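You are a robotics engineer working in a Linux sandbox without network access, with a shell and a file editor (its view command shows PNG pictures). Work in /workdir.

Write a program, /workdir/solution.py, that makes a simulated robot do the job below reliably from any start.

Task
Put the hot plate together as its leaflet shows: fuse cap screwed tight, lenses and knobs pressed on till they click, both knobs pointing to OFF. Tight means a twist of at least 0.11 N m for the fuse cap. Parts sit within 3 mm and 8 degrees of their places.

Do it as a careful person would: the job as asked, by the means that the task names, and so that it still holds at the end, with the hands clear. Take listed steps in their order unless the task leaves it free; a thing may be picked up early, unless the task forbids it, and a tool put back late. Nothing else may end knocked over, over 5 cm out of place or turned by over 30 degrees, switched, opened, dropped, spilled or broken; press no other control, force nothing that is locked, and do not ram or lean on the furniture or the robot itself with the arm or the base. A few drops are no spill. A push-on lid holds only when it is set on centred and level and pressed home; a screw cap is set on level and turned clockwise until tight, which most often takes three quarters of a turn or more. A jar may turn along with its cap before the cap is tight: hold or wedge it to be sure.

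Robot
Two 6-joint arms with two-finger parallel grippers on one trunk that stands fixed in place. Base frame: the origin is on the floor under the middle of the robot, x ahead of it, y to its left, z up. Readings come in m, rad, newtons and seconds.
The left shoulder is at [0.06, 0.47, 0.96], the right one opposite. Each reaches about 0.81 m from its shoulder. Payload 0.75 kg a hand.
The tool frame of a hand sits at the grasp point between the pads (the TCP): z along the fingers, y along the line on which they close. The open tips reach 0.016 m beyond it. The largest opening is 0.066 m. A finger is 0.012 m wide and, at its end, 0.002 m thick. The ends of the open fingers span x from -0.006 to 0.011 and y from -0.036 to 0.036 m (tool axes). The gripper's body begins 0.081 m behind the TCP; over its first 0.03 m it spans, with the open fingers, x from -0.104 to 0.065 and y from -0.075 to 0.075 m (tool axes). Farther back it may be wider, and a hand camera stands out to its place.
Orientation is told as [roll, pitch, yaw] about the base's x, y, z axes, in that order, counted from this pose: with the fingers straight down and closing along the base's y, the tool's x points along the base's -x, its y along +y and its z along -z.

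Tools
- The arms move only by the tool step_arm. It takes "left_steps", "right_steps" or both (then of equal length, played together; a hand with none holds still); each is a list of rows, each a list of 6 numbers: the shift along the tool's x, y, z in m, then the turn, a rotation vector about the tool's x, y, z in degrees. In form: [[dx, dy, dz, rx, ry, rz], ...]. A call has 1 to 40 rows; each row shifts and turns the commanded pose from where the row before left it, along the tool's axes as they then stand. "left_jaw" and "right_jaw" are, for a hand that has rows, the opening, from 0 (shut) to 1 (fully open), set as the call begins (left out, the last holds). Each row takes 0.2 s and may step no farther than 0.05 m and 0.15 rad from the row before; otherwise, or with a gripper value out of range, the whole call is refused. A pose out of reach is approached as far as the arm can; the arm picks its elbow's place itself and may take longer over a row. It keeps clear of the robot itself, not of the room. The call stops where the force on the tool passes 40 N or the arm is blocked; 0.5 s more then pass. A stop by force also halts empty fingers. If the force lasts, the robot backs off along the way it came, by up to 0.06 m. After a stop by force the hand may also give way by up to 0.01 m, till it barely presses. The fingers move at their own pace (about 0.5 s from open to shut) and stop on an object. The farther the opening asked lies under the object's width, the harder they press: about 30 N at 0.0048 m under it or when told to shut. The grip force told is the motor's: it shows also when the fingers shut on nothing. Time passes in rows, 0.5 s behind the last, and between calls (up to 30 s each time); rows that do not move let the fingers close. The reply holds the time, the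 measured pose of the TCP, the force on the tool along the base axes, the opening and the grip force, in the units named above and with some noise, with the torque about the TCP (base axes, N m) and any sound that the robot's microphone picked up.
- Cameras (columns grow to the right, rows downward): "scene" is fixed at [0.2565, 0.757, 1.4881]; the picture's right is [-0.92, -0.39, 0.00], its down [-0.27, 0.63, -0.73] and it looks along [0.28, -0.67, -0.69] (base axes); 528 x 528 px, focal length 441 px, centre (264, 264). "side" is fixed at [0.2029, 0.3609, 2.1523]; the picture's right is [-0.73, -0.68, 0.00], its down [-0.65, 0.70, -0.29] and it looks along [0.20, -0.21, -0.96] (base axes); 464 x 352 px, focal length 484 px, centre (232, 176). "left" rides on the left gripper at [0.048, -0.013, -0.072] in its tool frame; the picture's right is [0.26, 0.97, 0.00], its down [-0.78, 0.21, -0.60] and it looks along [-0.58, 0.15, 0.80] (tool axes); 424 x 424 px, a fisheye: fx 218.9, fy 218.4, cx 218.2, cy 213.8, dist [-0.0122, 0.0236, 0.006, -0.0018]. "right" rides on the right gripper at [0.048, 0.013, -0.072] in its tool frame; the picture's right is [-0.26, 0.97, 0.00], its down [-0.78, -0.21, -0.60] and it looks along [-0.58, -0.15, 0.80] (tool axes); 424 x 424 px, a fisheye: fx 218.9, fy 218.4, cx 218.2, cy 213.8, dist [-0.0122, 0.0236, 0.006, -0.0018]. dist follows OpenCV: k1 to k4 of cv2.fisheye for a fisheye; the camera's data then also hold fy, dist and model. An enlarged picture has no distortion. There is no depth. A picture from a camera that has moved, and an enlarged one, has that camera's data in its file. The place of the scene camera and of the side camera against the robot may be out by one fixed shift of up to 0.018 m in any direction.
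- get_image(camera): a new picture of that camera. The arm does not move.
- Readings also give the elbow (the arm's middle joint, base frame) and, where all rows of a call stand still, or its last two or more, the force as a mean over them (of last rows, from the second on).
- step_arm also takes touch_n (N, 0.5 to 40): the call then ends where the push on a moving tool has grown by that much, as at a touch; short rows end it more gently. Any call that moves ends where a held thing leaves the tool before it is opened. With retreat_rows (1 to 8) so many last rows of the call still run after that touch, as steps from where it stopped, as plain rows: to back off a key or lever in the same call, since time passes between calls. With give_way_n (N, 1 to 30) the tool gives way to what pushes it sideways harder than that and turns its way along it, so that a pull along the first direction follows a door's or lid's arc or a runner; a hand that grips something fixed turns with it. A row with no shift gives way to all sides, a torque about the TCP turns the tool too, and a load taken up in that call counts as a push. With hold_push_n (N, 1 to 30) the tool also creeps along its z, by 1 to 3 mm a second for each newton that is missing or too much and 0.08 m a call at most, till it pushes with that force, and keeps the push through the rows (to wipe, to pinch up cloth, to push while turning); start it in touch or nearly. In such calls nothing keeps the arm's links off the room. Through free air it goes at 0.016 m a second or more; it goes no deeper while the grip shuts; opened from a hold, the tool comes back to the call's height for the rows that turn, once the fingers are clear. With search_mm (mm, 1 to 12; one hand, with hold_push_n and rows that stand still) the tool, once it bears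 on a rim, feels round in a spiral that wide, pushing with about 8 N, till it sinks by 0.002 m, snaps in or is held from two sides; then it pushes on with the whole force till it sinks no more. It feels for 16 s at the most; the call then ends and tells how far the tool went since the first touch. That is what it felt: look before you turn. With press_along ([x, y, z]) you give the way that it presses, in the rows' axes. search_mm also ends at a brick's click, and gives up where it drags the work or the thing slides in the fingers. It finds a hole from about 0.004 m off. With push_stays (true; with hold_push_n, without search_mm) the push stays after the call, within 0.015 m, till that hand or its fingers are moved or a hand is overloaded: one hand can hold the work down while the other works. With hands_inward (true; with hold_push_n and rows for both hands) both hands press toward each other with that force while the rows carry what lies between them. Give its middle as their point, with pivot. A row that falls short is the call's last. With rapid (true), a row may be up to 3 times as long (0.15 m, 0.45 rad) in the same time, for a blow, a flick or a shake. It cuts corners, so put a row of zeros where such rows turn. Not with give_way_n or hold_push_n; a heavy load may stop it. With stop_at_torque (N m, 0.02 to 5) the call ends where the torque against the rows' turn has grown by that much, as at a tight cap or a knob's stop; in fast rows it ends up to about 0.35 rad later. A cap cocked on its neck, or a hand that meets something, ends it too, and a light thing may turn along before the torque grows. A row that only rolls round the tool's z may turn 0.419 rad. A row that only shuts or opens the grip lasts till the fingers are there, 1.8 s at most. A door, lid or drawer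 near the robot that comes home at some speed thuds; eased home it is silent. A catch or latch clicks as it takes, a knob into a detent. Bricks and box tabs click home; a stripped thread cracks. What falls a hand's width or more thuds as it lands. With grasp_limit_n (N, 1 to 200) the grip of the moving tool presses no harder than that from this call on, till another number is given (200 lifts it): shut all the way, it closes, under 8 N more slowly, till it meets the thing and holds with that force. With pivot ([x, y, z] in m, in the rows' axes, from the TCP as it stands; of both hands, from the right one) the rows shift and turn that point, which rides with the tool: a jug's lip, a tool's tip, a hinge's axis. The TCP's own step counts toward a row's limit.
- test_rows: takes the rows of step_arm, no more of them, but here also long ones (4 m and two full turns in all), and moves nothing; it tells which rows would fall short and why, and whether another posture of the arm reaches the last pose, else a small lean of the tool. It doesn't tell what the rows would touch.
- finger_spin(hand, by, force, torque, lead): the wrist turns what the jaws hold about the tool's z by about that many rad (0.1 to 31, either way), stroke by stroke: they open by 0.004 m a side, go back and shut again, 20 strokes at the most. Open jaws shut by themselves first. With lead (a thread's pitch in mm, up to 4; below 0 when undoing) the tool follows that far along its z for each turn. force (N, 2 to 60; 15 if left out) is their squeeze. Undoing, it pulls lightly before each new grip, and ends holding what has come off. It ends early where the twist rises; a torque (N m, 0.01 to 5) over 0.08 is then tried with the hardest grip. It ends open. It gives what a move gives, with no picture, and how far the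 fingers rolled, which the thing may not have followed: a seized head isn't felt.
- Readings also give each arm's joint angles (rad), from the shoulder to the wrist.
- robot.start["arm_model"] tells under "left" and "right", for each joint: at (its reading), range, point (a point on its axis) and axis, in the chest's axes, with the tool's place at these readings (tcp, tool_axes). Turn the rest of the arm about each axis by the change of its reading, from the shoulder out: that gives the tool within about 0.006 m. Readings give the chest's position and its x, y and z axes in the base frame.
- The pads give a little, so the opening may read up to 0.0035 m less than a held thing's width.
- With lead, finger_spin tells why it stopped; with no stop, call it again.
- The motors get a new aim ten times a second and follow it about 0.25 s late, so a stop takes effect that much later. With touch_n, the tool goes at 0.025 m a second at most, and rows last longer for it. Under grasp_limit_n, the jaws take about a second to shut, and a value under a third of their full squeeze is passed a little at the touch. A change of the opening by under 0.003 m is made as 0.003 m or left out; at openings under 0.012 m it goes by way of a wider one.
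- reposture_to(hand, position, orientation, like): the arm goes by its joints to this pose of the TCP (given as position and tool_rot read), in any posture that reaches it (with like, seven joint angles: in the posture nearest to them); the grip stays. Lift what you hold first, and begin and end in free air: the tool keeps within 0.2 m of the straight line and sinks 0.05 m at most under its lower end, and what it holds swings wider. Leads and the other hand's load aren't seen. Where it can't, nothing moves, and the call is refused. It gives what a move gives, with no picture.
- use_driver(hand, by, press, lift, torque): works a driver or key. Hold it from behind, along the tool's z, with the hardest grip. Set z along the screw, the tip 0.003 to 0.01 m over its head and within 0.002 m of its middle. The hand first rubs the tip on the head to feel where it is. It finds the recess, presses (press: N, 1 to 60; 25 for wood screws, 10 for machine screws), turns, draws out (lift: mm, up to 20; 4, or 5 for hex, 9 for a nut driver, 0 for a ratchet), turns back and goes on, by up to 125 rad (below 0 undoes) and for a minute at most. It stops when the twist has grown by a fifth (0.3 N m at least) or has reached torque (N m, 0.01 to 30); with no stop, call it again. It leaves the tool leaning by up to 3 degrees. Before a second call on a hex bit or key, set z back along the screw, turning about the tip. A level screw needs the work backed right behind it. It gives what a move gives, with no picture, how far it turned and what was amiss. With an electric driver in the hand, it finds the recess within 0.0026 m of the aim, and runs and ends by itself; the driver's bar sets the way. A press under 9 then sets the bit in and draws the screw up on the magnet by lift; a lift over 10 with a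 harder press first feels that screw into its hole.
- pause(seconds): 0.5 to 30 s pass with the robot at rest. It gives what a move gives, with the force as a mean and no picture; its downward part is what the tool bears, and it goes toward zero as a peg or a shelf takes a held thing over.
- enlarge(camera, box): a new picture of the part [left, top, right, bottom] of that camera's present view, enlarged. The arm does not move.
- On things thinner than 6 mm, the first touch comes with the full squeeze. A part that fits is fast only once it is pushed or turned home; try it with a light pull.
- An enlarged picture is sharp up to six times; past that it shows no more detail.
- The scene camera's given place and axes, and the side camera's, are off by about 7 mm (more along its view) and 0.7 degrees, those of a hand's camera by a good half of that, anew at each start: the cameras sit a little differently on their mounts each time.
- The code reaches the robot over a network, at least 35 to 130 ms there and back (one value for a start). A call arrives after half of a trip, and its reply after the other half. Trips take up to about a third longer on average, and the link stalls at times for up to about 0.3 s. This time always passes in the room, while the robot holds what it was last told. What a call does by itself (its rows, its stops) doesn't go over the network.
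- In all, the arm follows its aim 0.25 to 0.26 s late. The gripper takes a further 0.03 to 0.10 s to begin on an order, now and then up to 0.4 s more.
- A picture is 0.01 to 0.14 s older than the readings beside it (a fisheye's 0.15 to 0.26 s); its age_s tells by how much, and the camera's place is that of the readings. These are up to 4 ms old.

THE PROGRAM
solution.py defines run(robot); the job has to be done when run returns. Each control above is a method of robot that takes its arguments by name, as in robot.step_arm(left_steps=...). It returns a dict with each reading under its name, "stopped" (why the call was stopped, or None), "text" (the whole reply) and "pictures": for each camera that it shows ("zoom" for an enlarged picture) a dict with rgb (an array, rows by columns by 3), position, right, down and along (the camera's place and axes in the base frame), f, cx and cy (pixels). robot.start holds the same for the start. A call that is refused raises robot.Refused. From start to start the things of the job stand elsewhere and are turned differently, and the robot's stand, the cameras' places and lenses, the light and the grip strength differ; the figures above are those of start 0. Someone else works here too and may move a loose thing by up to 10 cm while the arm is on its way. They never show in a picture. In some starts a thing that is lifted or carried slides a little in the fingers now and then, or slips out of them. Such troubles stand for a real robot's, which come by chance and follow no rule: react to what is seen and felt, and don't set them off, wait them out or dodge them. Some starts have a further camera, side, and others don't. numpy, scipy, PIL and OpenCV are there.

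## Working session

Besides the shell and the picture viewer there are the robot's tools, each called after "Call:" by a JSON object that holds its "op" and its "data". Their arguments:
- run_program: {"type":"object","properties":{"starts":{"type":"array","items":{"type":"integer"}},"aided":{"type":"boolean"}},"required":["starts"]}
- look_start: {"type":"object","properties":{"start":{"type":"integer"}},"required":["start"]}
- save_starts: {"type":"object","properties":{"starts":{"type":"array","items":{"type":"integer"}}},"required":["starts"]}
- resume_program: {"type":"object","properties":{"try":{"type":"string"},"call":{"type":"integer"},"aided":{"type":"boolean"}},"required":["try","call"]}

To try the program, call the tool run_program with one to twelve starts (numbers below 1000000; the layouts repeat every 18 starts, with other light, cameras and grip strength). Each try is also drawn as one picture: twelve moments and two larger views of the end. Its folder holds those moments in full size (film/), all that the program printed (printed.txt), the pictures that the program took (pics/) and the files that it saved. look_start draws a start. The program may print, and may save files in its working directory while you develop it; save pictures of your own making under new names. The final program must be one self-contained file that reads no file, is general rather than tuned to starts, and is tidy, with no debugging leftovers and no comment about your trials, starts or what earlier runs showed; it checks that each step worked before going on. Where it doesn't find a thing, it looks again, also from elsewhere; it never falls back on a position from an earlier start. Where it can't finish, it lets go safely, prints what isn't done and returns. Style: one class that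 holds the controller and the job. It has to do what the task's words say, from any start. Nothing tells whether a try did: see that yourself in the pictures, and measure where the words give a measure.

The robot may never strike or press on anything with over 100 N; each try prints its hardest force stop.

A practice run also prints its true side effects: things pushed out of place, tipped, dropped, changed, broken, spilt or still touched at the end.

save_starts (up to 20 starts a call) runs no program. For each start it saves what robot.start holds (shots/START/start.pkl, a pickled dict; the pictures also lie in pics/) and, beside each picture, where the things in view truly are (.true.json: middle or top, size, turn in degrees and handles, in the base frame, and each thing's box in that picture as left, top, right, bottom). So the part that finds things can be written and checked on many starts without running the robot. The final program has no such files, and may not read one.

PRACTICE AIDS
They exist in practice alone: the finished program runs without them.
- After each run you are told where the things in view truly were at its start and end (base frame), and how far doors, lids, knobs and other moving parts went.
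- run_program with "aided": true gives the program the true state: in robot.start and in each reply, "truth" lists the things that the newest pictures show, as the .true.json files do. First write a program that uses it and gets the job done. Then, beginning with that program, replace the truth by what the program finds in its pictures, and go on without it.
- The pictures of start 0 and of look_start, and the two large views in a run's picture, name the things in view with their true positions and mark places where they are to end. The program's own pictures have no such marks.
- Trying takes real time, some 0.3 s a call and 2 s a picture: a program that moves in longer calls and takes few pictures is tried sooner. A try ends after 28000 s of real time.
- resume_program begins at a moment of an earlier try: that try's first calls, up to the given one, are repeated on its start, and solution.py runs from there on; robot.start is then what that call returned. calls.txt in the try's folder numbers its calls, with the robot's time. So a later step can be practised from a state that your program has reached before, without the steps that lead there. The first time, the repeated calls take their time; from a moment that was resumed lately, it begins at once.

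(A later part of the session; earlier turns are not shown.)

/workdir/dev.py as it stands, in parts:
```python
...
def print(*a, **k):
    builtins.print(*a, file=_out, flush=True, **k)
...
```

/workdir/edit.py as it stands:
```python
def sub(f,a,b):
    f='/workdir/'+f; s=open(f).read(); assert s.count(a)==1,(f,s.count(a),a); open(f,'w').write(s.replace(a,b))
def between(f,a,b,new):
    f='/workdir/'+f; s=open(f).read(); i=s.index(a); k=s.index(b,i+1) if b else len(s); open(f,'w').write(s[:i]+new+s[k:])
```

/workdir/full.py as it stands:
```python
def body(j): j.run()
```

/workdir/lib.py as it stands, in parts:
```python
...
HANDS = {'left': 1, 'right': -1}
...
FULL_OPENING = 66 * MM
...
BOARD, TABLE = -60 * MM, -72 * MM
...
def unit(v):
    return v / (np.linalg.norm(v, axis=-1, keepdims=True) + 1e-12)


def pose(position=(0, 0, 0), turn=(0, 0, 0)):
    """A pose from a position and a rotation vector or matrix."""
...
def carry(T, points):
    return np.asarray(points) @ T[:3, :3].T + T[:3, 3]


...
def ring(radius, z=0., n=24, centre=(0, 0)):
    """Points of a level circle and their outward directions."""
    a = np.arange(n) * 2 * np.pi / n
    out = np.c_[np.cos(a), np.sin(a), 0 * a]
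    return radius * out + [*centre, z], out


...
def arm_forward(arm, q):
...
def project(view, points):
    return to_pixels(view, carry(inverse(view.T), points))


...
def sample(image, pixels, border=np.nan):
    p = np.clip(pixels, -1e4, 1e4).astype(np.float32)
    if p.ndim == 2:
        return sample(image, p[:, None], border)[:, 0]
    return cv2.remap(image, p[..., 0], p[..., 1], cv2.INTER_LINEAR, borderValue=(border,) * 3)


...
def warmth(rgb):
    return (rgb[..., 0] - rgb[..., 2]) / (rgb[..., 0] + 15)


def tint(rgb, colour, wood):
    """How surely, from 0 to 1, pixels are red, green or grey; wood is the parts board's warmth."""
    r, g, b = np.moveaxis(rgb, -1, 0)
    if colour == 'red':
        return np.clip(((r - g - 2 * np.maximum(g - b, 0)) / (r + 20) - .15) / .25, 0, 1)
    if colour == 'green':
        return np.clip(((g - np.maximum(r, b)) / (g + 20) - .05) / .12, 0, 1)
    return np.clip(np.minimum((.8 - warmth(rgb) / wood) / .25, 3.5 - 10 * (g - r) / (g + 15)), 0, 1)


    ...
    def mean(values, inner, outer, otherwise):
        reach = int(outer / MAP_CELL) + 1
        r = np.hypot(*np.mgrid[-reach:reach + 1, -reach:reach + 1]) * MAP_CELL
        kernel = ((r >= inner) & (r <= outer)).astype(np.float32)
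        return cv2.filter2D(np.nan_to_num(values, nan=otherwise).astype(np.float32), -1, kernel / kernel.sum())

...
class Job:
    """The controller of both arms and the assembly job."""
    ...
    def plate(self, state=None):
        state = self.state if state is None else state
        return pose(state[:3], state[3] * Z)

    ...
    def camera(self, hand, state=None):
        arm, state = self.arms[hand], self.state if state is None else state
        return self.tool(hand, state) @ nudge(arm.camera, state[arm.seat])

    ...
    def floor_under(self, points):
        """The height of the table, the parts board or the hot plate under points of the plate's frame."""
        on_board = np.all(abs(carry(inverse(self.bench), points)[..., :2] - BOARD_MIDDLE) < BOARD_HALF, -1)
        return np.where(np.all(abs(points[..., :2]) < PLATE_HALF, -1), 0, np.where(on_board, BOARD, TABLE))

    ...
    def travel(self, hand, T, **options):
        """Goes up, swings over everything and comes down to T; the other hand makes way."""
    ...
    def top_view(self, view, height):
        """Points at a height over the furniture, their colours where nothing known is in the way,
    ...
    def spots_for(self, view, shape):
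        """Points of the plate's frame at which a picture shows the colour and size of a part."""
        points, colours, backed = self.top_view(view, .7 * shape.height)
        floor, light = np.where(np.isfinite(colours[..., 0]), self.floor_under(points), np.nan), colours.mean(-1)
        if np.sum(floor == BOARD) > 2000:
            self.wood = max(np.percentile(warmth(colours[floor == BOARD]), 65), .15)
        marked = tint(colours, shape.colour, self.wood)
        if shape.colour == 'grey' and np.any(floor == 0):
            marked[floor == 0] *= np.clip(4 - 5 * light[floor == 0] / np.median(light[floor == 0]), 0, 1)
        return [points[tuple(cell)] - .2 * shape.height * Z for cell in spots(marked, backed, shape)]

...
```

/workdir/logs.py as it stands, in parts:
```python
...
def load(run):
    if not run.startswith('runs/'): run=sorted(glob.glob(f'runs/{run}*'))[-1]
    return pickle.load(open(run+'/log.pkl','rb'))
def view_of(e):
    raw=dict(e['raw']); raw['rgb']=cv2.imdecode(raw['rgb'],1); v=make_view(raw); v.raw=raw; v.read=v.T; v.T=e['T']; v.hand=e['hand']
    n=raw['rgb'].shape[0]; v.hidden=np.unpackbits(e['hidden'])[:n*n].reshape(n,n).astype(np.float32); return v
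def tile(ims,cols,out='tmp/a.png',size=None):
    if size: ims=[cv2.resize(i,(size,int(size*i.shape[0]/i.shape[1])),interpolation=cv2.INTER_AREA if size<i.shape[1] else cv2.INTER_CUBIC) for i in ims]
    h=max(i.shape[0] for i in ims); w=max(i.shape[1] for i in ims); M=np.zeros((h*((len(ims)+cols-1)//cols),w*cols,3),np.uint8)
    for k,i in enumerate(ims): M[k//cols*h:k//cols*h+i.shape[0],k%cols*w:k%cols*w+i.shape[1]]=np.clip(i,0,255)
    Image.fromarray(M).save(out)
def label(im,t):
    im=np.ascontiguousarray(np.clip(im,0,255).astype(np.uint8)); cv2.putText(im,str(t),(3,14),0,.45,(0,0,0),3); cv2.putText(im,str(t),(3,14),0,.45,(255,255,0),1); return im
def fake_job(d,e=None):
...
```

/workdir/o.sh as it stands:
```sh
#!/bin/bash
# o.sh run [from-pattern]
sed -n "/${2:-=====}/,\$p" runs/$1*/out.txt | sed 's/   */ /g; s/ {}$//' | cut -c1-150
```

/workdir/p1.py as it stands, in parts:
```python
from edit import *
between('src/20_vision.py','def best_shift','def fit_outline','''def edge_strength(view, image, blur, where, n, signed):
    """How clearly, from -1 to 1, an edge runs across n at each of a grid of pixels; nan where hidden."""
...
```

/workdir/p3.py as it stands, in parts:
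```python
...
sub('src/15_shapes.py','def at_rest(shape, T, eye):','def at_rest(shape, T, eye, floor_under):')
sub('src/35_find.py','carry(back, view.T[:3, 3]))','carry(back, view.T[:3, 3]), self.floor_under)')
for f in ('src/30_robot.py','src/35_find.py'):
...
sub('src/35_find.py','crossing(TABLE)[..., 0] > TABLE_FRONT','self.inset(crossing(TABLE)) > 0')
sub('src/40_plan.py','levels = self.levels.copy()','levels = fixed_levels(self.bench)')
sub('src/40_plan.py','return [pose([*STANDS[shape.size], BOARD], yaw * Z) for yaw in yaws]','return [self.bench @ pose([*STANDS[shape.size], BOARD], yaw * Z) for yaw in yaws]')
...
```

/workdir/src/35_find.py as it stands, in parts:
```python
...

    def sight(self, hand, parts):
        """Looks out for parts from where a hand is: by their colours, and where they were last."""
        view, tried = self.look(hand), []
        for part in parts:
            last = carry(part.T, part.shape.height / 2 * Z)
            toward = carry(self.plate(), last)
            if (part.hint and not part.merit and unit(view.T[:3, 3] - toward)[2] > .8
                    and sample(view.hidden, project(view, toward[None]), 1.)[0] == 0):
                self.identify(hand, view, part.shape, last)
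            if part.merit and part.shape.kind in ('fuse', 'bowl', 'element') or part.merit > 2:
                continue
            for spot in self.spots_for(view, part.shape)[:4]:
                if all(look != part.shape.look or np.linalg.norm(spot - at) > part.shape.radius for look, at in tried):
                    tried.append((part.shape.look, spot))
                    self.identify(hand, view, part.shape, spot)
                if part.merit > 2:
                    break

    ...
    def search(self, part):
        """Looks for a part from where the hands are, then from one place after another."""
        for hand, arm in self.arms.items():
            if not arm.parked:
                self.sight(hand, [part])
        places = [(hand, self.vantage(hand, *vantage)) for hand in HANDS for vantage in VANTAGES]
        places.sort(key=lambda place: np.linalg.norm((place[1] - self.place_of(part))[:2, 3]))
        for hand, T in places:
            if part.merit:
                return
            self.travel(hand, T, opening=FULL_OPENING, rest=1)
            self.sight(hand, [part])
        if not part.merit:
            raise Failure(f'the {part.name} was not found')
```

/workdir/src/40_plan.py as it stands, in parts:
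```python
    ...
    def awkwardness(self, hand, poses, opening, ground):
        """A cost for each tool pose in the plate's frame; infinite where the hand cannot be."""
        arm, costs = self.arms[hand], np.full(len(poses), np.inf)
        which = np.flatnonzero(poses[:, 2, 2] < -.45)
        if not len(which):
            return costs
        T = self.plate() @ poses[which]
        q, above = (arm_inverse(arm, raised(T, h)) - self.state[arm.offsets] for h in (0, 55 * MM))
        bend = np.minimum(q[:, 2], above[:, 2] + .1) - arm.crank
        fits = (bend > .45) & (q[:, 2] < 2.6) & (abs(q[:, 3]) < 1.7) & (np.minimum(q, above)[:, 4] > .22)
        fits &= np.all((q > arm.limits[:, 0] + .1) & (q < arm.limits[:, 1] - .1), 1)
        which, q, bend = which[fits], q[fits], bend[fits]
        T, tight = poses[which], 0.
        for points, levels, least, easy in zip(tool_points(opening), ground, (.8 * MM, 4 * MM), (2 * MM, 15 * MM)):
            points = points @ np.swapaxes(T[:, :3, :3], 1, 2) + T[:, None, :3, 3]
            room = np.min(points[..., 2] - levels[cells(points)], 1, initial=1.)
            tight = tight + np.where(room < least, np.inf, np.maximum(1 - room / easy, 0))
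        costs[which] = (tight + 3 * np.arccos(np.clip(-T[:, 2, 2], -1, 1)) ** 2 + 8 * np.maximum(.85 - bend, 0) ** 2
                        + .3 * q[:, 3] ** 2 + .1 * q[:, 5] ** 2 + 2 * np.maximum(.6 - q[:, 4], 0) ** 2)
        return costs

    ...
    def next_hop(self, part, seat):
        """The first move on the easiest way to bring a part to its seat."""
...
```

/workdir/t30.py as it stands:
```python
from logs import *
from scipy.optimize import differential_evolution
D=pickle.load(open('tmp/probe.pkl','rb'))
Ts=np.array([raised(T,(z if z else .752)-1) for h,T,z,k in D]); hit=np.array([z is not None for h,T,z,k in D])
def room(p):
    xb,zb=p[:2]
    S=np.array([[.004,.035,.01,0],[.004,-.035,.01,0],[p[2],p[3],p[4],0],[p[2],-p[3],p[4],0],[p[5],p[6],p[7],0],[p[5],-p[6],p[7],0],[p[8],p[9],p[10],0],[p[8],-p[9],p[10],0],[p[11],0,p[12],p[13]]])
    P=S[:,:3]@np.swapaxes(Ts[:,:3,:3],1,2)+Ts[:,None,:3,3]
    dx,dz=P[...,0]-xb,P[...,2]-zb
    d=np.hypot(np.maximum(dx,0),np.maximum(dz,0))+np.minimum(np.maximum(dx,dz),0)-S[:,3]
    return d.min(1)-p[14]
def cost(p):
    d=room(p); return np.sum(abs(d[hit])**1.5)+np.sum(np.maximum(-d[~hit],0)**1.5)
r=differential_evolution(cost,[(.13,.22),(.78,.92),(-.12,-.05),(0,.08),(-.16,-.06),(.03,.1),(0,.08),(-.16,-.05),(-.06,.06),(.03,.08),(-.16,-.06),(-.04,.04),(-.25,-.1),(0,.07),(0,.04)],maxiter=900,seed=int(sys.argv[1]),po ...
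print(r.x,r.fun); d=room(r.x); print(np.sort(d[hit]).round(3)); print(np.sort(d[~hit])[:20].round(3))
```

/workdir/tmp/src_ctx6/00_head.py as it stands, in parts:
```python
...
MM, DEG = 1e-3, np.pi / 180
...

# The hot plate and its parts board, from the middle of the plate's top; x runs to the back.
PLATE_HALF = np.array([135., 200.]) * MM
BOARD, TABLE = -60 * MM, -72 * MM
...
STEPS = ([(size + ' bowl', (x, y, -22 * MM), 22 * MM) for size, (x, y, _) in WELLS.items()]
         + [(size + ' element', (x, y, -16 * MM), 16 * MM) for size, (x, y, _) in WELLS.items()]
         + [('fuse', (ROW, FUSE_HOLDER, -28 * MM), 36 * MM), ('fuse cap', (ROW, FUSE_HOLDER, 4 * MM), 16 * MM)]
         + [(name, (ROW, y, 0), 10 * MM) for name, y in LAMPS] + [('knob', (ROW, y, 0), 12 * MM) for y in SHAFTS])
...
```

```bash
cd /workdir && cp -r src tmp/src_ctx7 && python3 - <<'EOF'
from edit import *
sub('src/00_head.py',"""
# The hot plate and its parts board""","""TRUNK = np.array([.171, .84])                           # x of the front and z of the top of the robot's own body
# Corners of the hand and wrist that the robot keeps 20 mm off its body.
HAND_CORNERS = np.array([(x, side * y, z) for x, y, z in ((4, 35, 10), (2, 52, -60), (33, 24, -95), (-85, 11, -121),
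                                                          (-20, 15, -175), (12, 15, -175)) for side in (-1, 1)]) * MM

# The hot plate and its parts board""")
sub('src/40_plan.py',"""        which, q, bend = which[fits], q[fits], bend[fits]
        T, tight = poses[which], 0.
""","""        if not fits.any():
            return costs
        which, q, bend, T = which[fits], q[fits], bend[fits], T[fits]
        corners = HAND_CORNERS @ np.swapaxes(T[:, :3, :3], 1, 2) + T[:, None, :3, 3] + (arm_forward(arm, q[0]) - T[0])[:3, 3]
        room = np.linalg.norm(np.maximum(corners[..., ::2] - TRUNK, 0), axis=-1).min(1)
        T, tight = poses[which], np.where(room < 28 * MM, np.inf, np.maximum(4 - room / (11 * MM), 0))
""")
EOF
./build.sh full.py; cat > t22.py <<'EOF'
from logs import *
import time
d=load('025_start53'); e=d['log'][-1]; j=fake_job(d,e)
part=[p for p in j.parts if p.name=='red lens' and not p.done][0]
seat=pose(STEPS[8][1]); tilt=lambda T: round(np.arccos(min(1,-T[2,2]))/DEG)
print(part.T)
def plan(part,seat):
  for k in range(4):
    t=time.time(); h=j.next_hop(part,seat)
    print(h.hand,round(h.cost,1),h.final,(h.goal[:3,3]*1e3).round(),h.goal[:3,2].round(1),tilt(part.T@h.grasp),tilt(h.goal@h.grasp),(part.T@h.grasp)[:3,2].round(2),(h.goal@h.grasp)[:3,2].round(2),round(time.time()-t,1))
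    part.T=h.goal
    if h.final: break
plan(part,seat)
part.T=pose([-.237,-.121,-.056],np.pi*X); plan(part,seat)
EOF
python3 t22.py
```

```text
[[ 0.003 -0.005 -1.    -0.216]
 [-0.011  1.    -0.005  0.03 ]
 [ 1.     0.011  0.003 -0.064]
 [ 0.     0.     0.     1.   ]]
right 11.8 False [-184. -233.  -52.] [ 0.5 -0.9  0. ] 5 5 [ 0.08  0.01 -1.  ] [-0.04  0.08 -1.  ] 4.6
right 6.5 True [-100. -168.    0.] [0. 0. 1.] 50 40 [-0.38  0.66 -0.64] [-0.41  0.49 -0.77] 0.1
right 20.0 False [-176. -247.  -52.] [-0.5  0.9  0. ] 50 40 [ 0.26 -0.72 -0.64] [-0.32  0.56 -0.77] 4.7
right 8.7 True [-100. -168.    0.] [-0.  0.  1.] 30 60 [ 0.25 -0.43 -0.87] [-0.43  0.75 -0.5 ] 4.4
```

```bash
cd /workdir && cat show.py; ./o.sh 025_start56 "===== knob" | cut -c1-140 | head -40; head -40 runs/025_start56/out.txt | cut -c1-400
```

```text
# show.py run cols size filter...   (filter: substring of tag, or index ranges a-b)
from logs import *
d=load(sys.argv[1]); cols,size=int(sys.argv[2]),int(sys.argv[3]); F=sys.argv[4:]
def want(k,e):
    for f in F:
        if f=='zooms' and 'dist' not in e['raw']: return True
        if f[0].isdigit():
            a=f.split('-')
            if int(a[0])<=k<=int(a[-1]): return True
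        elif f in e['tag']: return True
ims=[]
for k,e in enumerate(d['log']):
    if want(k,e):
        im=view_of(e).raw['rgb'].copy()
        for pts,col in e.get('marks',[]):
            for u in pts:
                if np.all(abs(u)<2000): cv2.circle(im,tuple(np.round(u*16).astype(int)),14,col,-1,cv2.LINE_AA,shift=4)
        ims.append(label(cv2.resize(im,(size,size),interpolation=cv2.INTER_AREA if size<424 else cv2.INTER_CUBIC),f"{k} {e['hand'][0]} {e.get('note',e['tag'])}"))
tile(ims,cols)
===== knob t 820 call 439
 hop left cost 0.8 final tilt 15 > 15
 best #135 knob True s0.66 m2.79 [-179. 197. -60.] tilt 0 2.8 1.1 1.2
 taken #136 s0.60 26.2 25.5
 grip #138 s0.68 0.2 0.1 0.2 0.5 0.2 0.1
 grip #140 s0.75 -0.1 -0.1 0.2 0.0 0.0 -0.5
 lowered 0.9 -0.9 1.5 F 9.7
 pressed True n 7 drift [-0.3 1.1 -2.2] F 18.2 ['snap']
 seat #142 s0.70 -0.0 -0.1 0.3 0.3 0.3 0.0 ['snap']
 TRUE knob [-99.8 96. 11. ] foot 0.0 top 22.0 yaw 1.0 tilt 0
===== knob t 865 call 472
 hop right cost 0.4 final tilt 0 > 0
 best #144 knob False s0.33 m0.58 [ -12. -422. -53.] tilt 77 0.2 -14.4 7.4
knob: it is not where it was
 search knob
 unanchored #145 (43, 69)
 unanchored #217 (55, 92)
Stopped (the knob was not found). Not done: knob
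  find_plate 0 True
    best #3 fuse True s0.74 m1.39 [-187.   22.  -60.] tilt 0
    best #4 fuse cap True s0.93 m2.57 [-193.  144.  -60.] tilt 0
    best #5 red lens True s0.89 m2.27 [-197.   65.  -60.] tilt 0
    best #6 green lens True s0.94 m2.47 [-228.   18.  -72.] tilt 0
    best #7 red lens True s0.91 m2.30 [-176.  -92.  -60.] tilt 0
    best #8 knob True s0.82 m3.06 [-185.  195.  -61.] tilt 0
    best #11 fuse cap True s0.66 m1.94 [-248.  291.  -59.] tilt 90
    best #12 fuse cap True s0.65 m1.52 [-246.   73.  -60.] tilt 94
    best #13 large bowl True s0.66 m2.38 [-132.  316.  -60.] tilt 0
    best #15 fuse cap True s0.62 m1.87 [-246.  466.  -59.] tilt 90
    best #17 fuse cap True s0.66 m1.51 [-243.  521.  -53.] tilt 95
    best #18 large element True s0.67 m1.54 [ 30. 315. -60.] tilt 0
  fingers left True
    best #29 fuse cap True s0.65 m1.96 [-247. -286.  -59.] tilt 90
    best #30 fuse cap True s0.69 m1.69 [-244.  -50.  -59.] tilt 94
    best #32 small bowl True s0.74 m2.38 [-130. -316.  -60.] tilt 0
    best #37 small element True s0.78 m1.57 [  31. -315.  -60.] tilt 0
    best #39 knob True s0.75 m2.89 [ -11. -407.  -60.] tilt 0
  fingers right True
surveyed large bowl [-132, 316, -60] m2.4; small bowl [-130, -316, -60] m2.4; large element [30, 315, -60] m1.5; small element [31, -315, -60] m1.6; fuse [-187, 22, -60] m1.4; fuse cap [-193, 144, -60] m2.6; red lens [-197, 65, -60] m2.3; green lens [-228, 18, -72] m2.5; red lens [-176, -92, -60] m2.3; knob [-185, 195, -61] m3.1; knob [-11, -407, -60] m2.9;
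===== large bowl t 233 call 17
  hop left cost 3.5 final tilt 30 > 30
    best #44 large bowl True s0.71 m2.27 [-131.  315.  -60.] tilt 0 0.8 -0.3 -0.3
  taken #45 s0.62 4.5 25.9
  grip #46 s0.73 -1.1 1.8 -0.6 0.5 0.5 1.6
  grip #47 s0.78 0.1 0.1 0.1 0.2 -0.0 -0.0
    slow settle 6 call 34
  lowered 1.5 -0.3 0.7 F 2.7
  seat #48 s0.83 0.6 0.8 0.4 0.0 0.3 -79.8 []
   TRUE large bowl [13.2 96.  -6. ] foot -22.0 top 10.0 yaw -79.0 tilt 0 {}
===== small bowl t 274 call 49
  hop right cost 1.1 final tilt 15 > 15
    best #49 small bowl True s0.73 m2.36 [-131. -315.  -60.] tilt 0 -0.7 0.4 -0.5
  taken #50 s0.77 3.5 25.7
  grip #51 s0.72 3.8 -2.2 0.4 -0.5 -0.4 -2.8
  grip #52 s0.81 0.1 -1.0 -0.9 -0.3 0.2 0.0
    slow settle 6 call 69
  lowered 0.6 1.4 0.6 F 5.0
  seat #53 s0.76 0.0 1.1 0.8 -0.4 0.2 -30.1 []
```

```bash
cd /workdir && cat > t31.py <<'EOF'
from logs import *
import lib
d=load('025_start56'); ims=[]
for k in (146,156,160,164):
  while 'dist' not in d['log'][k]['raw']: k+=1
  e=d['log'][k]; j=fake_job(d,e); v=view_of(e); j.state=e.get('after',j.state)
  v.T=j.camera(e['hand'])
  s=j.spots_for(v,j.shapes['knob']); print(k,j.wood,[(p*1e3).round().tolist() for p in s[:6]])
  ims+= [label(v.raw['rgb'].copy(),k), np.dstack([tint(v.rgb,'grey',j.wood)*255]*3)]
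tile(ims,4,size=380)
EOF
python3 t31.py; grep -n "control knob" runs/025_start56/*.txt | cut -c1-100 | head -3
```

```text
151 0.47005162 [[54.0, -246.0, -49.0], [140.0, -450.0, -61.0], [210.0, -324.0, -61.0], [44.0, -394.0, -49.0], [6.0, -246.0, -49.0], [180.0, -192.0, -61.0]]
156 0.4446403 [[48.0, -246.0, -49.0], [-14.0, -394.0, -49.0], [-52.0, -248.0, -49.0], [-4.0, -246.0, -49.0], [40.0, -394.0, -49.0], [-98.0, -246.0, -49.0]]
162 0.31295237 [[36.0, -400.0, -49.0], [-56.0, -254.0, -49.0], [-18.0, -396.0, -49.0], [-8.0, -250.0, -49.0], [-110.0, -398.0, -49.0], [-192.0, -392.0, -49.0]]
168 0.400372 [[-198.0, -390.0, -49.0], [-24.0, -392.0, -49.0], [-10.0, -244.0, -49.0], [-60.0, -248.0, -49.0], [-198.0, -220.0, -49.0], [-192.0, -252.0, -49.0]]
```

View /workdir/tmp/a.png

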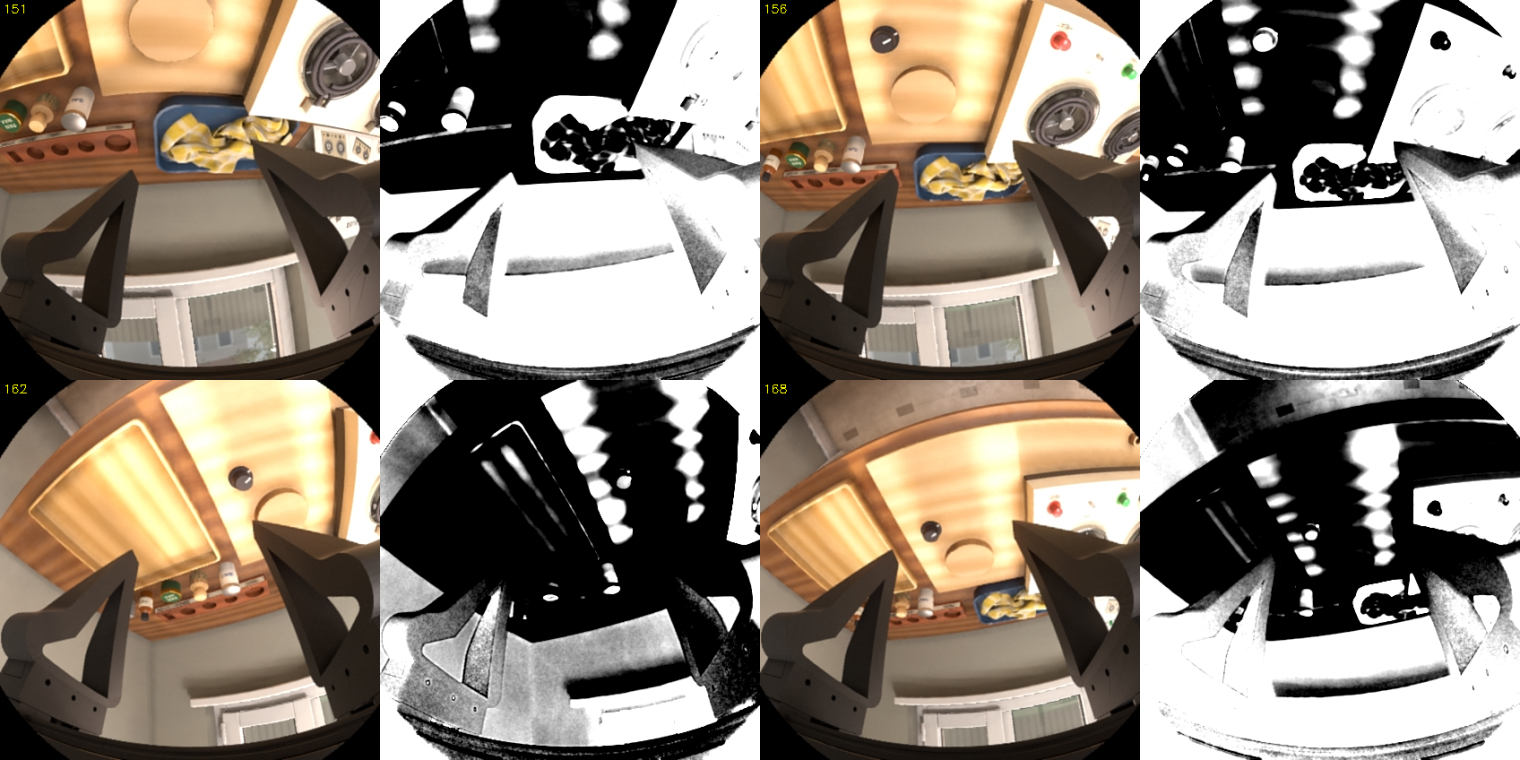

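```bash
cd /workdir && ls runs | tail -22 | tr '\n' ' '; cat > t32.py <<'EOF'
from logs import *
import glob
for run in sorted(glob.glob('runs/02[345]_*')):
    d=load(run); L=d['log']; n=max(k for k,e in enumerate(L) if e['tag']=='')
    parts=L[n+1]['parts'] if n+1<len(L) else None
    for hand in HANDS:
        rows=[]
        for k,e in enumerate(L[:n]):
            if 'dist' not in e['raw'] or e['hand']!=hand or 'after' not in e: continue
            j=fake_job(d,e); v=view_of(e); j.state=e['after']; v.T=j.camera(hand)
            for p,(nm,T,m,dn) in zip(j.parts,parts): p.T,p.merit=T,m
            pts,col,_=j.top_view(v,0); fl=np.where(np.isfinite(col[...,0]),j.floor_under(pts),np.nan); c=col[fl==BOARD]; t=col[fl==TABLE]
            if len(c)<2000: continue
            un=c[c[:,0]<248]; kn=[]
            for p in j.parts:
                if p.shape.look=='knob' and p.merit and unit(v.T[:3,3]-carry(j.plate(),p.T[:3,3]))[2]>.75:
                    px=project(v,carry(j.plate()@p.T,ring(9*MM,20*MM)[0]))
                    if np.all(sample(v.hidden,px,1.)==0): kn.append(np.median(sample(v.rgb,px),0))
            kn=np.median(kn,0) if kn else np.full(3,np.nan)
            rows.append([np.percentile(warmth(c),65),np.percentile(warmth(c),90),len(un)/len(c),np.median(warmth(un)) if len(un)>50 else np.nan,warmth(kn),kn.mean(),np.median(c.mean(1)),np.median(warmth(t)),np.median(t.mean(1))])
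        rows=np.array(rows); print(run[5:],hand[0],'w65 %.2f-%.2f'%(rows[:,0].min(),rows[:,0].max()),'w90 %.2f'%rows[:,1].min(),'unsat %.2f'%rows[:,2].min(),'wu %.2f-%.2f'%(np.nanmin(rows[:,3]),np.nanmax(rows[:,3])),'knob w %.2f-%.2f'%(np.nanmin(rows[:,4]),np.nanmax(rows[:,4])),'L %.0f'%np.nanmax(rows[:,5]),'board L %.0f'%np.median(rows[:,6]),'table w %.2f L %.0f'%tuple(np.nanmedian(rows[:,7:],0)))
EOF
python3 t32.py 2>&1 | grep -v Warn
```

```text
019_start31 019_start32 019_start35 020_start20 020_start27 021_start9 022_start20 022_start27 023_start37 023_start40 023_start50 023_start53 024_start50 024_start53 024_start54 024_start56 025_start50 025_start53 025_start56 025_start57 025_start65 026_start53 023_start37 l w65 0.49-0.51 w90 0.52 unsat 0.63 wu 0.48-0.50 knob w 0.14-0.16 L 166 board L 163 table w 0.49 L 115
023_start37 r w65 0.42-0.45 w90 0.44 unsat 0.50 wu 0.42-0.46 knob w 0.07-0.09 L 133 board L 172 table w 0.41 L 119
023_start40 l w65 0.44-0.47 w90 0.48 unsat 0.64 wu 0.43-0.46 knob w 0.08-0.17 L 128 board L 163 table w 0.44 L 112
023_start40 r w65 0.47-0.50 w90 0.49 unsat 0.94 wu 0.45-0.49 knob w 0.12-0.20 L 153 board L 149 table w 0.49 L 104
023_start50 l w65 0.40-0.43 w90 0.43 unsat 0.66 wu 0.39-0.42 knob w 0.01-0.02 L 106 board L 165 table w 0.35 L 126
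023_start50 r w65 0.37-0.42 w90 0.41 unsat 0.77 wu 0.36-0.41 knob w 0.03-0.07 L 155 board L 157 table w 0.41 L 113
023_start53 l w65 0.44-0.50 w90 0.49 unsat 0.42 wu 0.43-0.48 knob w 0.13-0.18 L 165 board L 186 table w 0.46 L 130
023_start53 r w65 0.43-0.48 w90 0.48 unsat 1.00 wu 0.41-0.47 knob w 0.11-0.14 L 148 board L 142 table w 0.48 L 97
024_start50 l w65 0.40-0.43 w90 0.43 unsat 0.80 wu 0.39-0.42 knob w 0.01-0.06 L 106 board L 161 table w 0.35 L 122
024_start50 r w65 0.37-0.42 w90 0.42 unsat 0.74 wu 0.37-0.41 knob w 0.01-0.02 L 154 board L 159 table w 0.41 L 113
024_start53 l w65 0.44-0.50 w90 0.49 unsat 0.44 wu 0.43-0.48 knob w 0.13-0.18 L 168 board L 184 table w 0.46 L 127
024_start53 r w65 0.43-0.48 w90 0.48 unsat 1.00 wu 0.41-0.47 knob w 0.11-0.17 L 147 board L 146 table w 0.48 L 103
024_start54 l w65 0.45-0.48 w90 0.48 unsat 0.63 wu 0.44-0.47 knob w 0.13-0.16 L 101 board L 173 table w 0.45 L 115
024_start54 r w65 0.34-0.47 w90 0.45 unsat 0.13 wu 0.45-0.48 knob w 0.10-0.15 L 186 board L 208 table w 0.41 L 163
024_start56 l w65 0.43-0.47 w90 0.47 unsat 0.52 wu 0.42-0.46 knob w 0.07-0.09 L 182 board L 166 table w 0.43 L 125
024_start56 r w65 0.40-0.48 w90 0.46 unsat 0.27 wu 0.43-0.47 knob w 0.17-0.17 L 70 board L 194 table w 0.42 L 144
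025_start50 l w65 0.40-0.43 w90 0.43 unsat 0.79 wu 0.39-0.42 knob w -0.00-0.03 L 108 board L 162 table w 0.36 L 123
025_start50 r w65 0.37-0.42 w90 0.42 unsat 0.97 wu 0.36-0.41 knob w 0.01-0.02 L 140 board L 154 table w 0.41 L 107
025_start53 l w65 0.44-0.50 w90 0.49 unsat 0.38 wu 0.47-0.48 knob w 0.13-0.17 L 165 board L 184 table w 0.46 L 129
025_start53 r w65 0.43-0.48 w90 0.48 unsat 1.00 wu 0.41-0.47 knob w 0.11-0.15 L 149 board L 147 table w 0.48 L 104
025_start56 l w65 0.43-0.47 w90 0.46 unsat 0.50 wu 0.42-0.46 knob w 0.07-0.10 L 191 board L 172 table w 0.43 L 131
025_start56 r w65 0.37-0.48 w90 0.46 unsat 0.20 wu 0.43-0.47 knob w 0.16-0.16 L 68 board L 198 table w 0.42 L 148
025_start57 l w65 0.47-0.50 w90 0.51 unsat 0.70 wu 0.46-0.49 knob w 0.14-0.20 L 150 board L 152 table w 0.48 L 115
025_start57 r w65 0.45-0.48 w90 0.47 unsat 0.75 wu 0.44-0.48 knob w 0.13-0.17 L 136 board L 153 table w 0.47 L 104
025_start65 l w65 0.44-0.48 w90 0.47 unsat 0.31 wu 0.45-0.47 knob w 0.11-0.19 L 241 board L 178 table w 0.46 L 126
025_start65 r w65 0.24-0.48 w90 0.43 unsat 0.23 wu 0.20-0.49 knob w 0.12-0.23 L 225 board L 197 table w 0.45 L 137
```

```bash
cd /workdir && cp lib.py tmp/lib_old.py && python3 - <<'EOF'
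from edit import *
sub('src/20_vision.py',"""    return np.clip(np.minimum((.8 - warmth(rgb) / wood) / .25, 3.5 - 10 * (g - r) / (g + 15)), 0, 1)
""","""    wood = np.clip((255 - b) / 300, .1, wood)  # overexposed wood pales
    return np.clip(np.minimum((.8 - warmth(rgb) / wood) / .25, 3.5 - 10 * (g - r) / (g + 15)), 0, 1)
""")
sub('src/35_find.py',"""            self.wood = max(np.percentile(warmth(colours[floor == BOARD]), 65), .15)
""","""            self.wood = max(.95 * np.percentile(warmth(colours[floor == BOARD]), 92), .3)
""")
EOF
./build.sh full.py; python3 t31.py; cat > t33.py <<'EOF'
from logs import *
import glob, importlib.util
spec=importlib.util.spec_from_file_location('old','tmp/lib_old.py'); old=importlib.util.module_from_spec(spec); spec.loader.exec_module(old)
import lib
tot={}
for run in sys.argv[1:]:
    d=load(run); L=d['log']; n=max(k for k,e in enumerate(L) if e['tag']=='')
    parts=L[n+1]['parts']
    for k,e in enumerate(L[:n]):
        if 'dist' not in e['raw'] or 'after' not in e: continue
        for tag,M in (('old',old),('new',lib)):
            j=M.Job(Record(start=d['start'])); j.state=e['after']; j.reading=dict(j.reading); j.reading[e['hand']+'_grip_width']=e['opening']
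            for h in HANDS: j.arms[h].q=e['q'][h]
            v=view_of(e); v.T=j.camera(e['hand'])
            for name in ('large bowl','small bowl','large element','small element','fuse cap','knob'):
                s=j.shapes[name]; sp=j.spots_for(v,s)
                for nm,T,m,dn in parts:
                    if nm==name and m:
                        dist=[np.linalg.norm((p-T[:3,3])[:2]) for p in sp]; r=[i for i,x in enumerate(dist) if x<.6*s.radius]
                        t=tot.setdefault((name,tag),[0,0,0]); t[0]+=bool(r) and r[0]<4; t[1]+=bool(r); t[2]+=len(sp)
for k in sorted(tot): print(k,tot[k])
EOF
(python3 t33.py 025_start56 025_start65 024_start54 > tmp/o1.txt & python3 t33.py 025_start50 025_start53 023_start37 > tmp/o2.txt; wait); paste tmp/o1.txt tmp/o2.txt
```

```text
151 0.48562104 [[134.0, -448.0, -61.0], [210.0, -324.0, -61.0], [180.0, -192.0, -61.0], [200.0, -240.0, -61.0]]
156 0.4830813 [[-66.0, -362.0, -49.0]]
162 0.45966887 [[-194.0, -398.0, -49.0], [-18.0, -400.0, -49.0], [-66.0, -366.0, -49.0], [-132.0, -246.0, -49.0]]
168 0.45504886 [[-256.0, -478.0, -61.0], [-66.0, -364.0, -49.0], [-182.0, -228.0, -49.0], [-256.0, -254.0, -61.0]]
('fuse cap', 'new') [8, 9, 364]	('fuse cap', 'new') [16, 16, 385]
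('fuse cap', 'old') [11, 11, 461]	('fuse cap', 'old') [16, 16, 419]
('knob', 'new') [19, 20, 512]	('knob', 'new') [19, 19, 560]
('knob', 'old') [16, 19, 602]	('knob', 'old') [18, 18, 594]
('large bowl', 'new') [6, 6, 32]	('large bowl', 'new') [6, 6, 36]
('large bowl', 'old') [6, 6, 36]	('large bowl', 'old') [6, 6, 37]
('large element', 'new') [9, 9, 33]	('large element', 'new') [9, 9, 41]
('large element', 'old') [9, 9, 41]	('large element', 'old') [9, 9, 48]
('small bowl', 'new') [5, 5, 24]	('small bowl', 'new') [7, 7, 46]
('small bowl', 'old') [5, 5, 29]	('small bowl', 'old') [7, 7, 70]
('small element', 'new') [9, 9, 41]	('small element', 'new') [9, 9, 87]
('small element', 'old') [9, 9, 52]	('small element', 'old') [9, 9, 74]
```

View /workdir/tmp/a.png

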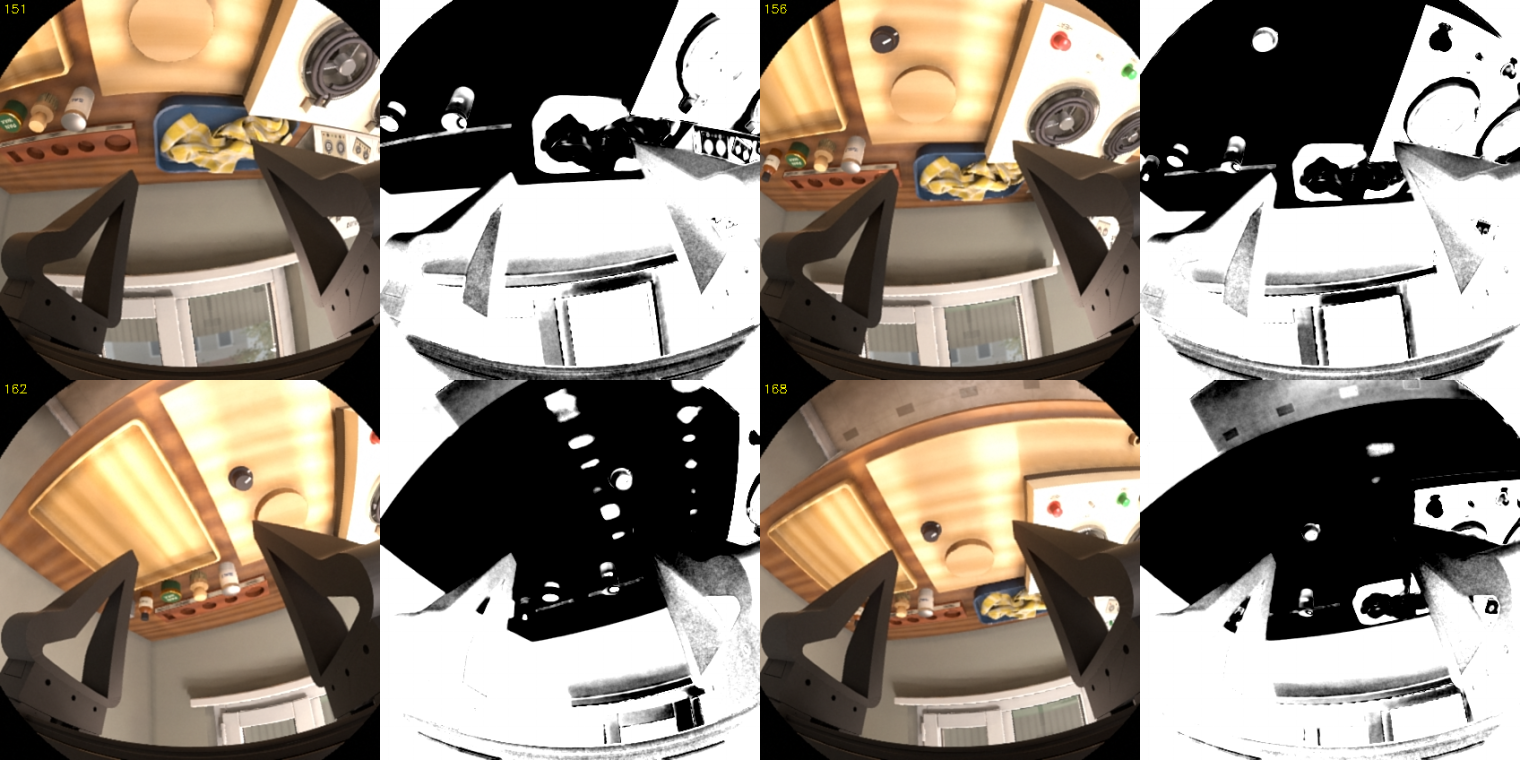

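```bash
cd /workdir && python3 - <<'EOF'
from edit import *
sub('src/20_vision.py',"""    wood = np.clip((255 - b) / 300, .1, wood)  # overexposed wood pales
""","""    wood = np.where(r > 247, np.clip((255 - b) / 300, .1, wood), wood)  # overexposed wood pales
""")
EOF
./build.sh full.py; python3 t31.py; (python3 t33.py 025_start56 025_start65 024_start54 > tmp/o1.txt & python3 t33.py 025_start50 025_start53 023_start37 > tmp/o2.txt; wait); paste tmp/o1.txt tmp/o2.txt
```

```text
151 0.48562104 [[140.0, -450.0, -61.0], [210.0, -324.0, -61.0], [180.0, -192.0, -61.0], [200.0, -240.0, -61.0]]
156 0.4830813 [[-66.0, -362.0, -49.0]]
162 0.45966887 [[-194.0, -398.0, -49.0], [-18.0, -400.0, -49.0], [-66.0, -364.0, -49.0], [-132.0, -246.0, -49.0]]
168 0.45504886 [[-256.0, -246.0, -61.0], [-256.0, -478.0, -61.0], [-64.0, -366.0, -49.0], [-182.0, -228.0, -49.0]]
('fuse cap', 'new') [11, 12, 391]	('fuse cap', 'new') [15, 15, 413]
('fuse cap', 'old') [11, 11, 461]	('fuse cap', 'old') [16, 16, 419]
('knob', 'new') [19, 20, 564]	('knob', 'new') [19, 19, 608]
('knob', 'old') [16, 19, 602]	('knob', 'old') [18, 18, 594]
('large bowl', 'new') [6, 6, 33]	('large bowl', 'new') [6, 6, 38]
('large bowl', 'old') [6, 6, 36]	('large bowl', 'old') [6, 6, 37]
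('large element', 'new') [9, 9, 38]	('large element', 'new') [9, 9, 44]
('large element', 'old') [9, 9, 41]	('large element', 'old') [9, 9, 48]
('small bowl', 'new') [5, 5, 28]	('small bowl', 'new') [7, 7, 54]
('small bowl', 'old') [5, 5, 29]	('small bowl', 'old') [7, 7, 70]
('small element', 'new') [9, 9, 50]	('small element', 'new') [9, 9, 77]
('small element', 'old') [9, 9, 52]	('small element', 'old') [9, 9, 74]
```

```bash
cd /workdir && python3 - <<'EOF'
from edit import *
sub('src/35_find.py',"""    def sight(self, hand, parts):
""","""    def sight(self, hand, parts, most=4):
""")
sub('src/35_find.py',"""            for spot in self.spots_for(view, part.shape)[:4]:
""","""            candidates = self.spots_for(view, part.shape)[:3 * most]
            candidates.sort(key=lambda spot: part.hint and np.linalg.norm(spot - last) > .14)
            for spot in candidates[:most]:
""")
sub('src/35_find.py',"""        for hand, T in places:
            if part.merit:
                return
            self.travel(hand, T, opening=FULL_OPENING, rest=1)
            self.sight(hand, [part])
""","""        for count, (hand, T) in enumerate(places + [(hand, pose([-.02, .03, -.02]) @ T) for hand, T in places]):
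            if part.merit:
                return
            self.travel(hand, T, opening=FULL_OPENING, rest=1)
            self.sight(hand, [part], 4 + count // 6)
""")
EOF
grep -h -A12 "===== fuse cap" runs/025_start*/out.txt runs/024_start54/out.txt | grep -E "N |TRUE" | cut -c1-600
```

```text
 |0N 1 |22N -5 -7 -3 -0 |22N -0 -8 -0 3 |22N -0 -10 7 4 |22N -1 -9 -3 6 |22N -1 -5 -2 4    slow settle 6 call 267
 |22N 2 -5 1 12 |29N 36  seat #90 s0.80 -0.8 0.6 -2.5 -0.0 -2.6 0.0 []
   TRUE fuse cap [-99.8  22.   13. ] foot 0.0 top 25.0 yaw 15.0 tilt 0 {}
 |0N -3    slow settle 6 call 218
 |22N 2 -2 4 4 |22N 5 -3 0 9 |22N 1 -1 1 4 |22N 2 -3 -3 8 |22N 1 -1 -1 4 |22N -3 -7 1 31 |22N 20  seat #97 s0.79 -0.3 -0.2 -2.8 2.2 -0.6 0.0 []
   TRUE fuse cap [-98.8  21.   13. ] foot 0.0 top 25.0 yaw 171.0 tilt 0 {}
 |0N 3 0 6 |22N 3 -3 3 |22N -4 -2 7 |22N -4 -1 4 |22N -3 -5 2 |22N 3 -6 -2 |22N -1 -4 -0 |22N 0 -2 1 |22N 5 -2 4 |22N -4 -7 -3 |22N 25 |22N 30  seat #104 s0.68 -0.2 0.0 -3.8 0.1 -0.2 0.0 []
 |0N -2    slow settle 6 call 234
 |22N -0 -5 3 11 |29N -1 -4 -5 2 |29N 1 -3 3 4    slow settle 6 call 268
 |0N 1 |22N -1 7 5 6 |22N 1 6 7 4 |22N -1 4 2 4 |22N 5 2 2 0 |22N -0 -1 1 4    slow settle 6 call 285
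   TRUE fuse cap [-99.8  22.   12. ] foot 0.0 top 25.0 yaw -8.0 tilt 0 {}
```

```bash
cd /workdir && for r in 025_start57 025_start65 024_start54 025_start56; do echo $r; sed -n '/===== fuse cap/,/===== red/p' runs/$r/out.txt | tr '\n' ' ' | sed 's/  */ /g' | cut -c1-1200; echo; done
```

```text
025_start57
===== fuse cap t 373 call 188 hop right cost 1.7 final tilt 20 > 20 best #68 fuse cap True s0.67 m2.09 [-185. -92. -60.] tilt 0 -1.9 5.2 -0.5 fuse cap: it lies otherwise than was thought hop left cost 1.5 final tilt 20 > 20 best #70 fuse cap True s0.70 m2.30 [-185. -92. -60.] tilt 0 -0.0 0.5 0.1 taken #71 s0.73 25.6 32.0 grip #73 s0.84 0.3 0.3 -0.0 -0.1 -0.1 0.1 grip #75 s0.81 -0.6 -0.2 -0.2 0.0 -0.0 -0.0 lowered 0.6 -0.2 3.3 F 10.7 seat #77 s0.63 -0.4 0.7 0.5 0.0 -0.1 10.2 [] |0N -2 slow settle 6 call 234 |22N -0 -5 3 11 |29N -1 -4 -5 2 |29N 1 -3 3 4 slow settle 6 call 268 |29N 1 -6 -2 9 |29N 3 -10 0 7 |29N -1 -6 8 12 |37N 1 -0 -3 6 slow settle 7 call 315 |37N 43 |37N 41 seat #90 s0.76 -0.3 0.4 -3.1 -0.4 -2.8 0.0 [] TRUE fuse cap [-99.8 23. 13. ] foot 0.0 top 25.0 yaw 134.0 tilt 0 {} ===== red lens t 602 call 325 

025_start65
===== fuse cap t 558 call 199 hop left cost 0.3 final tilt 10 > 10 best #83 fuse cap True s0.72 m2.35 [-213. -65. -60.] tilt 0 -3.0 6.3 -0.0 fuse cap: it lies otherwise than was thought hop left cost 0.4 final tilt 5 > 5 unanchored #84 (43, 74) best #85 fuse cap True s0.80 m2.47 [-215. -66. -59.] tilt 0 -1.1 -0.6 0.4 taken #86 s0.77 25.2 26.7 grip #88 s0.85 1.0 0.3 -0.5 0.1 0.0 -0.2 grip #90 s0.89 0.5 0.1 0.2 -0.0 0.0 -0.0 lowered 0.8 0.5 0.6 F 10.8 seat #92 s0.66 0.8 0.4 0.3 -0.0 -0.1 -40.3 [] |0N 1 |22N -1 7 5 6 |22N 1 6 7 4 |22N -1 4 2 4 |22N 5 2 2 0 |22N -0 -1 1 4 slow settle 6 call 285 |22N -1 -1 -0 3 |22N 1 -2 29 |22N 29 seat #104 s0.70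 -0.4 0.3 -3.0 -0.4 -2.5 0.0 [] TRUE fuse cap [-99.8 22. 12. ] foot 0.0 top 25.0 yaw 72.0 tilt 0 {} ===== red lens t 742 call 307 

024_start54
===== fuse cap t 415 call 180 hop right cost 5.8 final tilt 40 > 40 best #66 fuse cap True s0.67 m1.83 [-170. -222. -60.] tilt 0 1.7 -1.4 0.5 taken #67 s0.61 25.8 27.5 grip #69 s0.96 -0.3 -0.2 -0.3 0.0 -0.2 0.1 grip #71 s0.94 -0.1 -0.3 -0.2 -0.0 0.0 0.0 lowered 0.2 1.5 3.0 F 7.0 seat #73 s0.71 -0.3 -0.2 0.3 0.1 0.1 -119.8 [] n13t20:0.04 n13t20:0.05 n13t20:-0.03 n13t20:0.06 n13t20:0.07 n13t20:0.07 slow settle 6 call 250 n13t20:-0.07 n13t20:0.29 n13t20:0.31 seat #85 s0.71 0.2 0.9 -3.1 -3.0 0.2 -0.0 [] TRUE fuse cap [-99.8 22. 12. ] foot 0.0 top 25.0 yaw -8.0 tilt 0 {} ===== red lens t 601 call 265 

025_start56
===== fuse cap t 442 call 190 hop right cost 2.6 final tilt 25 > 25 best #79 fuse cap True s0.72 m2.25 [-192. 144. -59.] tilt 0 1.6 -0.5 1.2 fuse cap: something is in the way of the fingers hop left cost 3.0 final tilt 30 > 30 best #82 fuse cap True s0.74 m2.38 [-191. 144. -60.] tilt 0 0.4 0.2 -0.4 taken #83 s0.71 26.0 26.0 grip #85 s0.76 0.0 -0.3 1.0 0.2 -0.0 0.1 grip #87 s0.79 0.0 -0.1 0.3 -0.1 -0.1 0.0 slow settle 6 call 220 lowered 1.7 -2.3 0.3 F 9.6 seat #89 s0.66 -0.3 -0.0 0.7 -0.2 -1.8 -39.6 [] |0N 3 0 6 |22N 3 -3 3 |22N -4 -2 7 |22N -4 -1 4 |22N -3 -5 2 |22N 3 -6 -2 |22N -1 -4 -0 |22N 0 -2 1 |22N 5 -2 4 |22N -4 -7 -3 |22N 25 |22N 30 seat #104 s0.68 -0.2 0.0 -3.8 0.1 -0.2 0.0 [] TRUE fuse cap [-99.8 22. 12. ] foot 0.0 top 25.0 yaw -48.0 tilt 0 {} ===== red lens t 688 call 343 
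```

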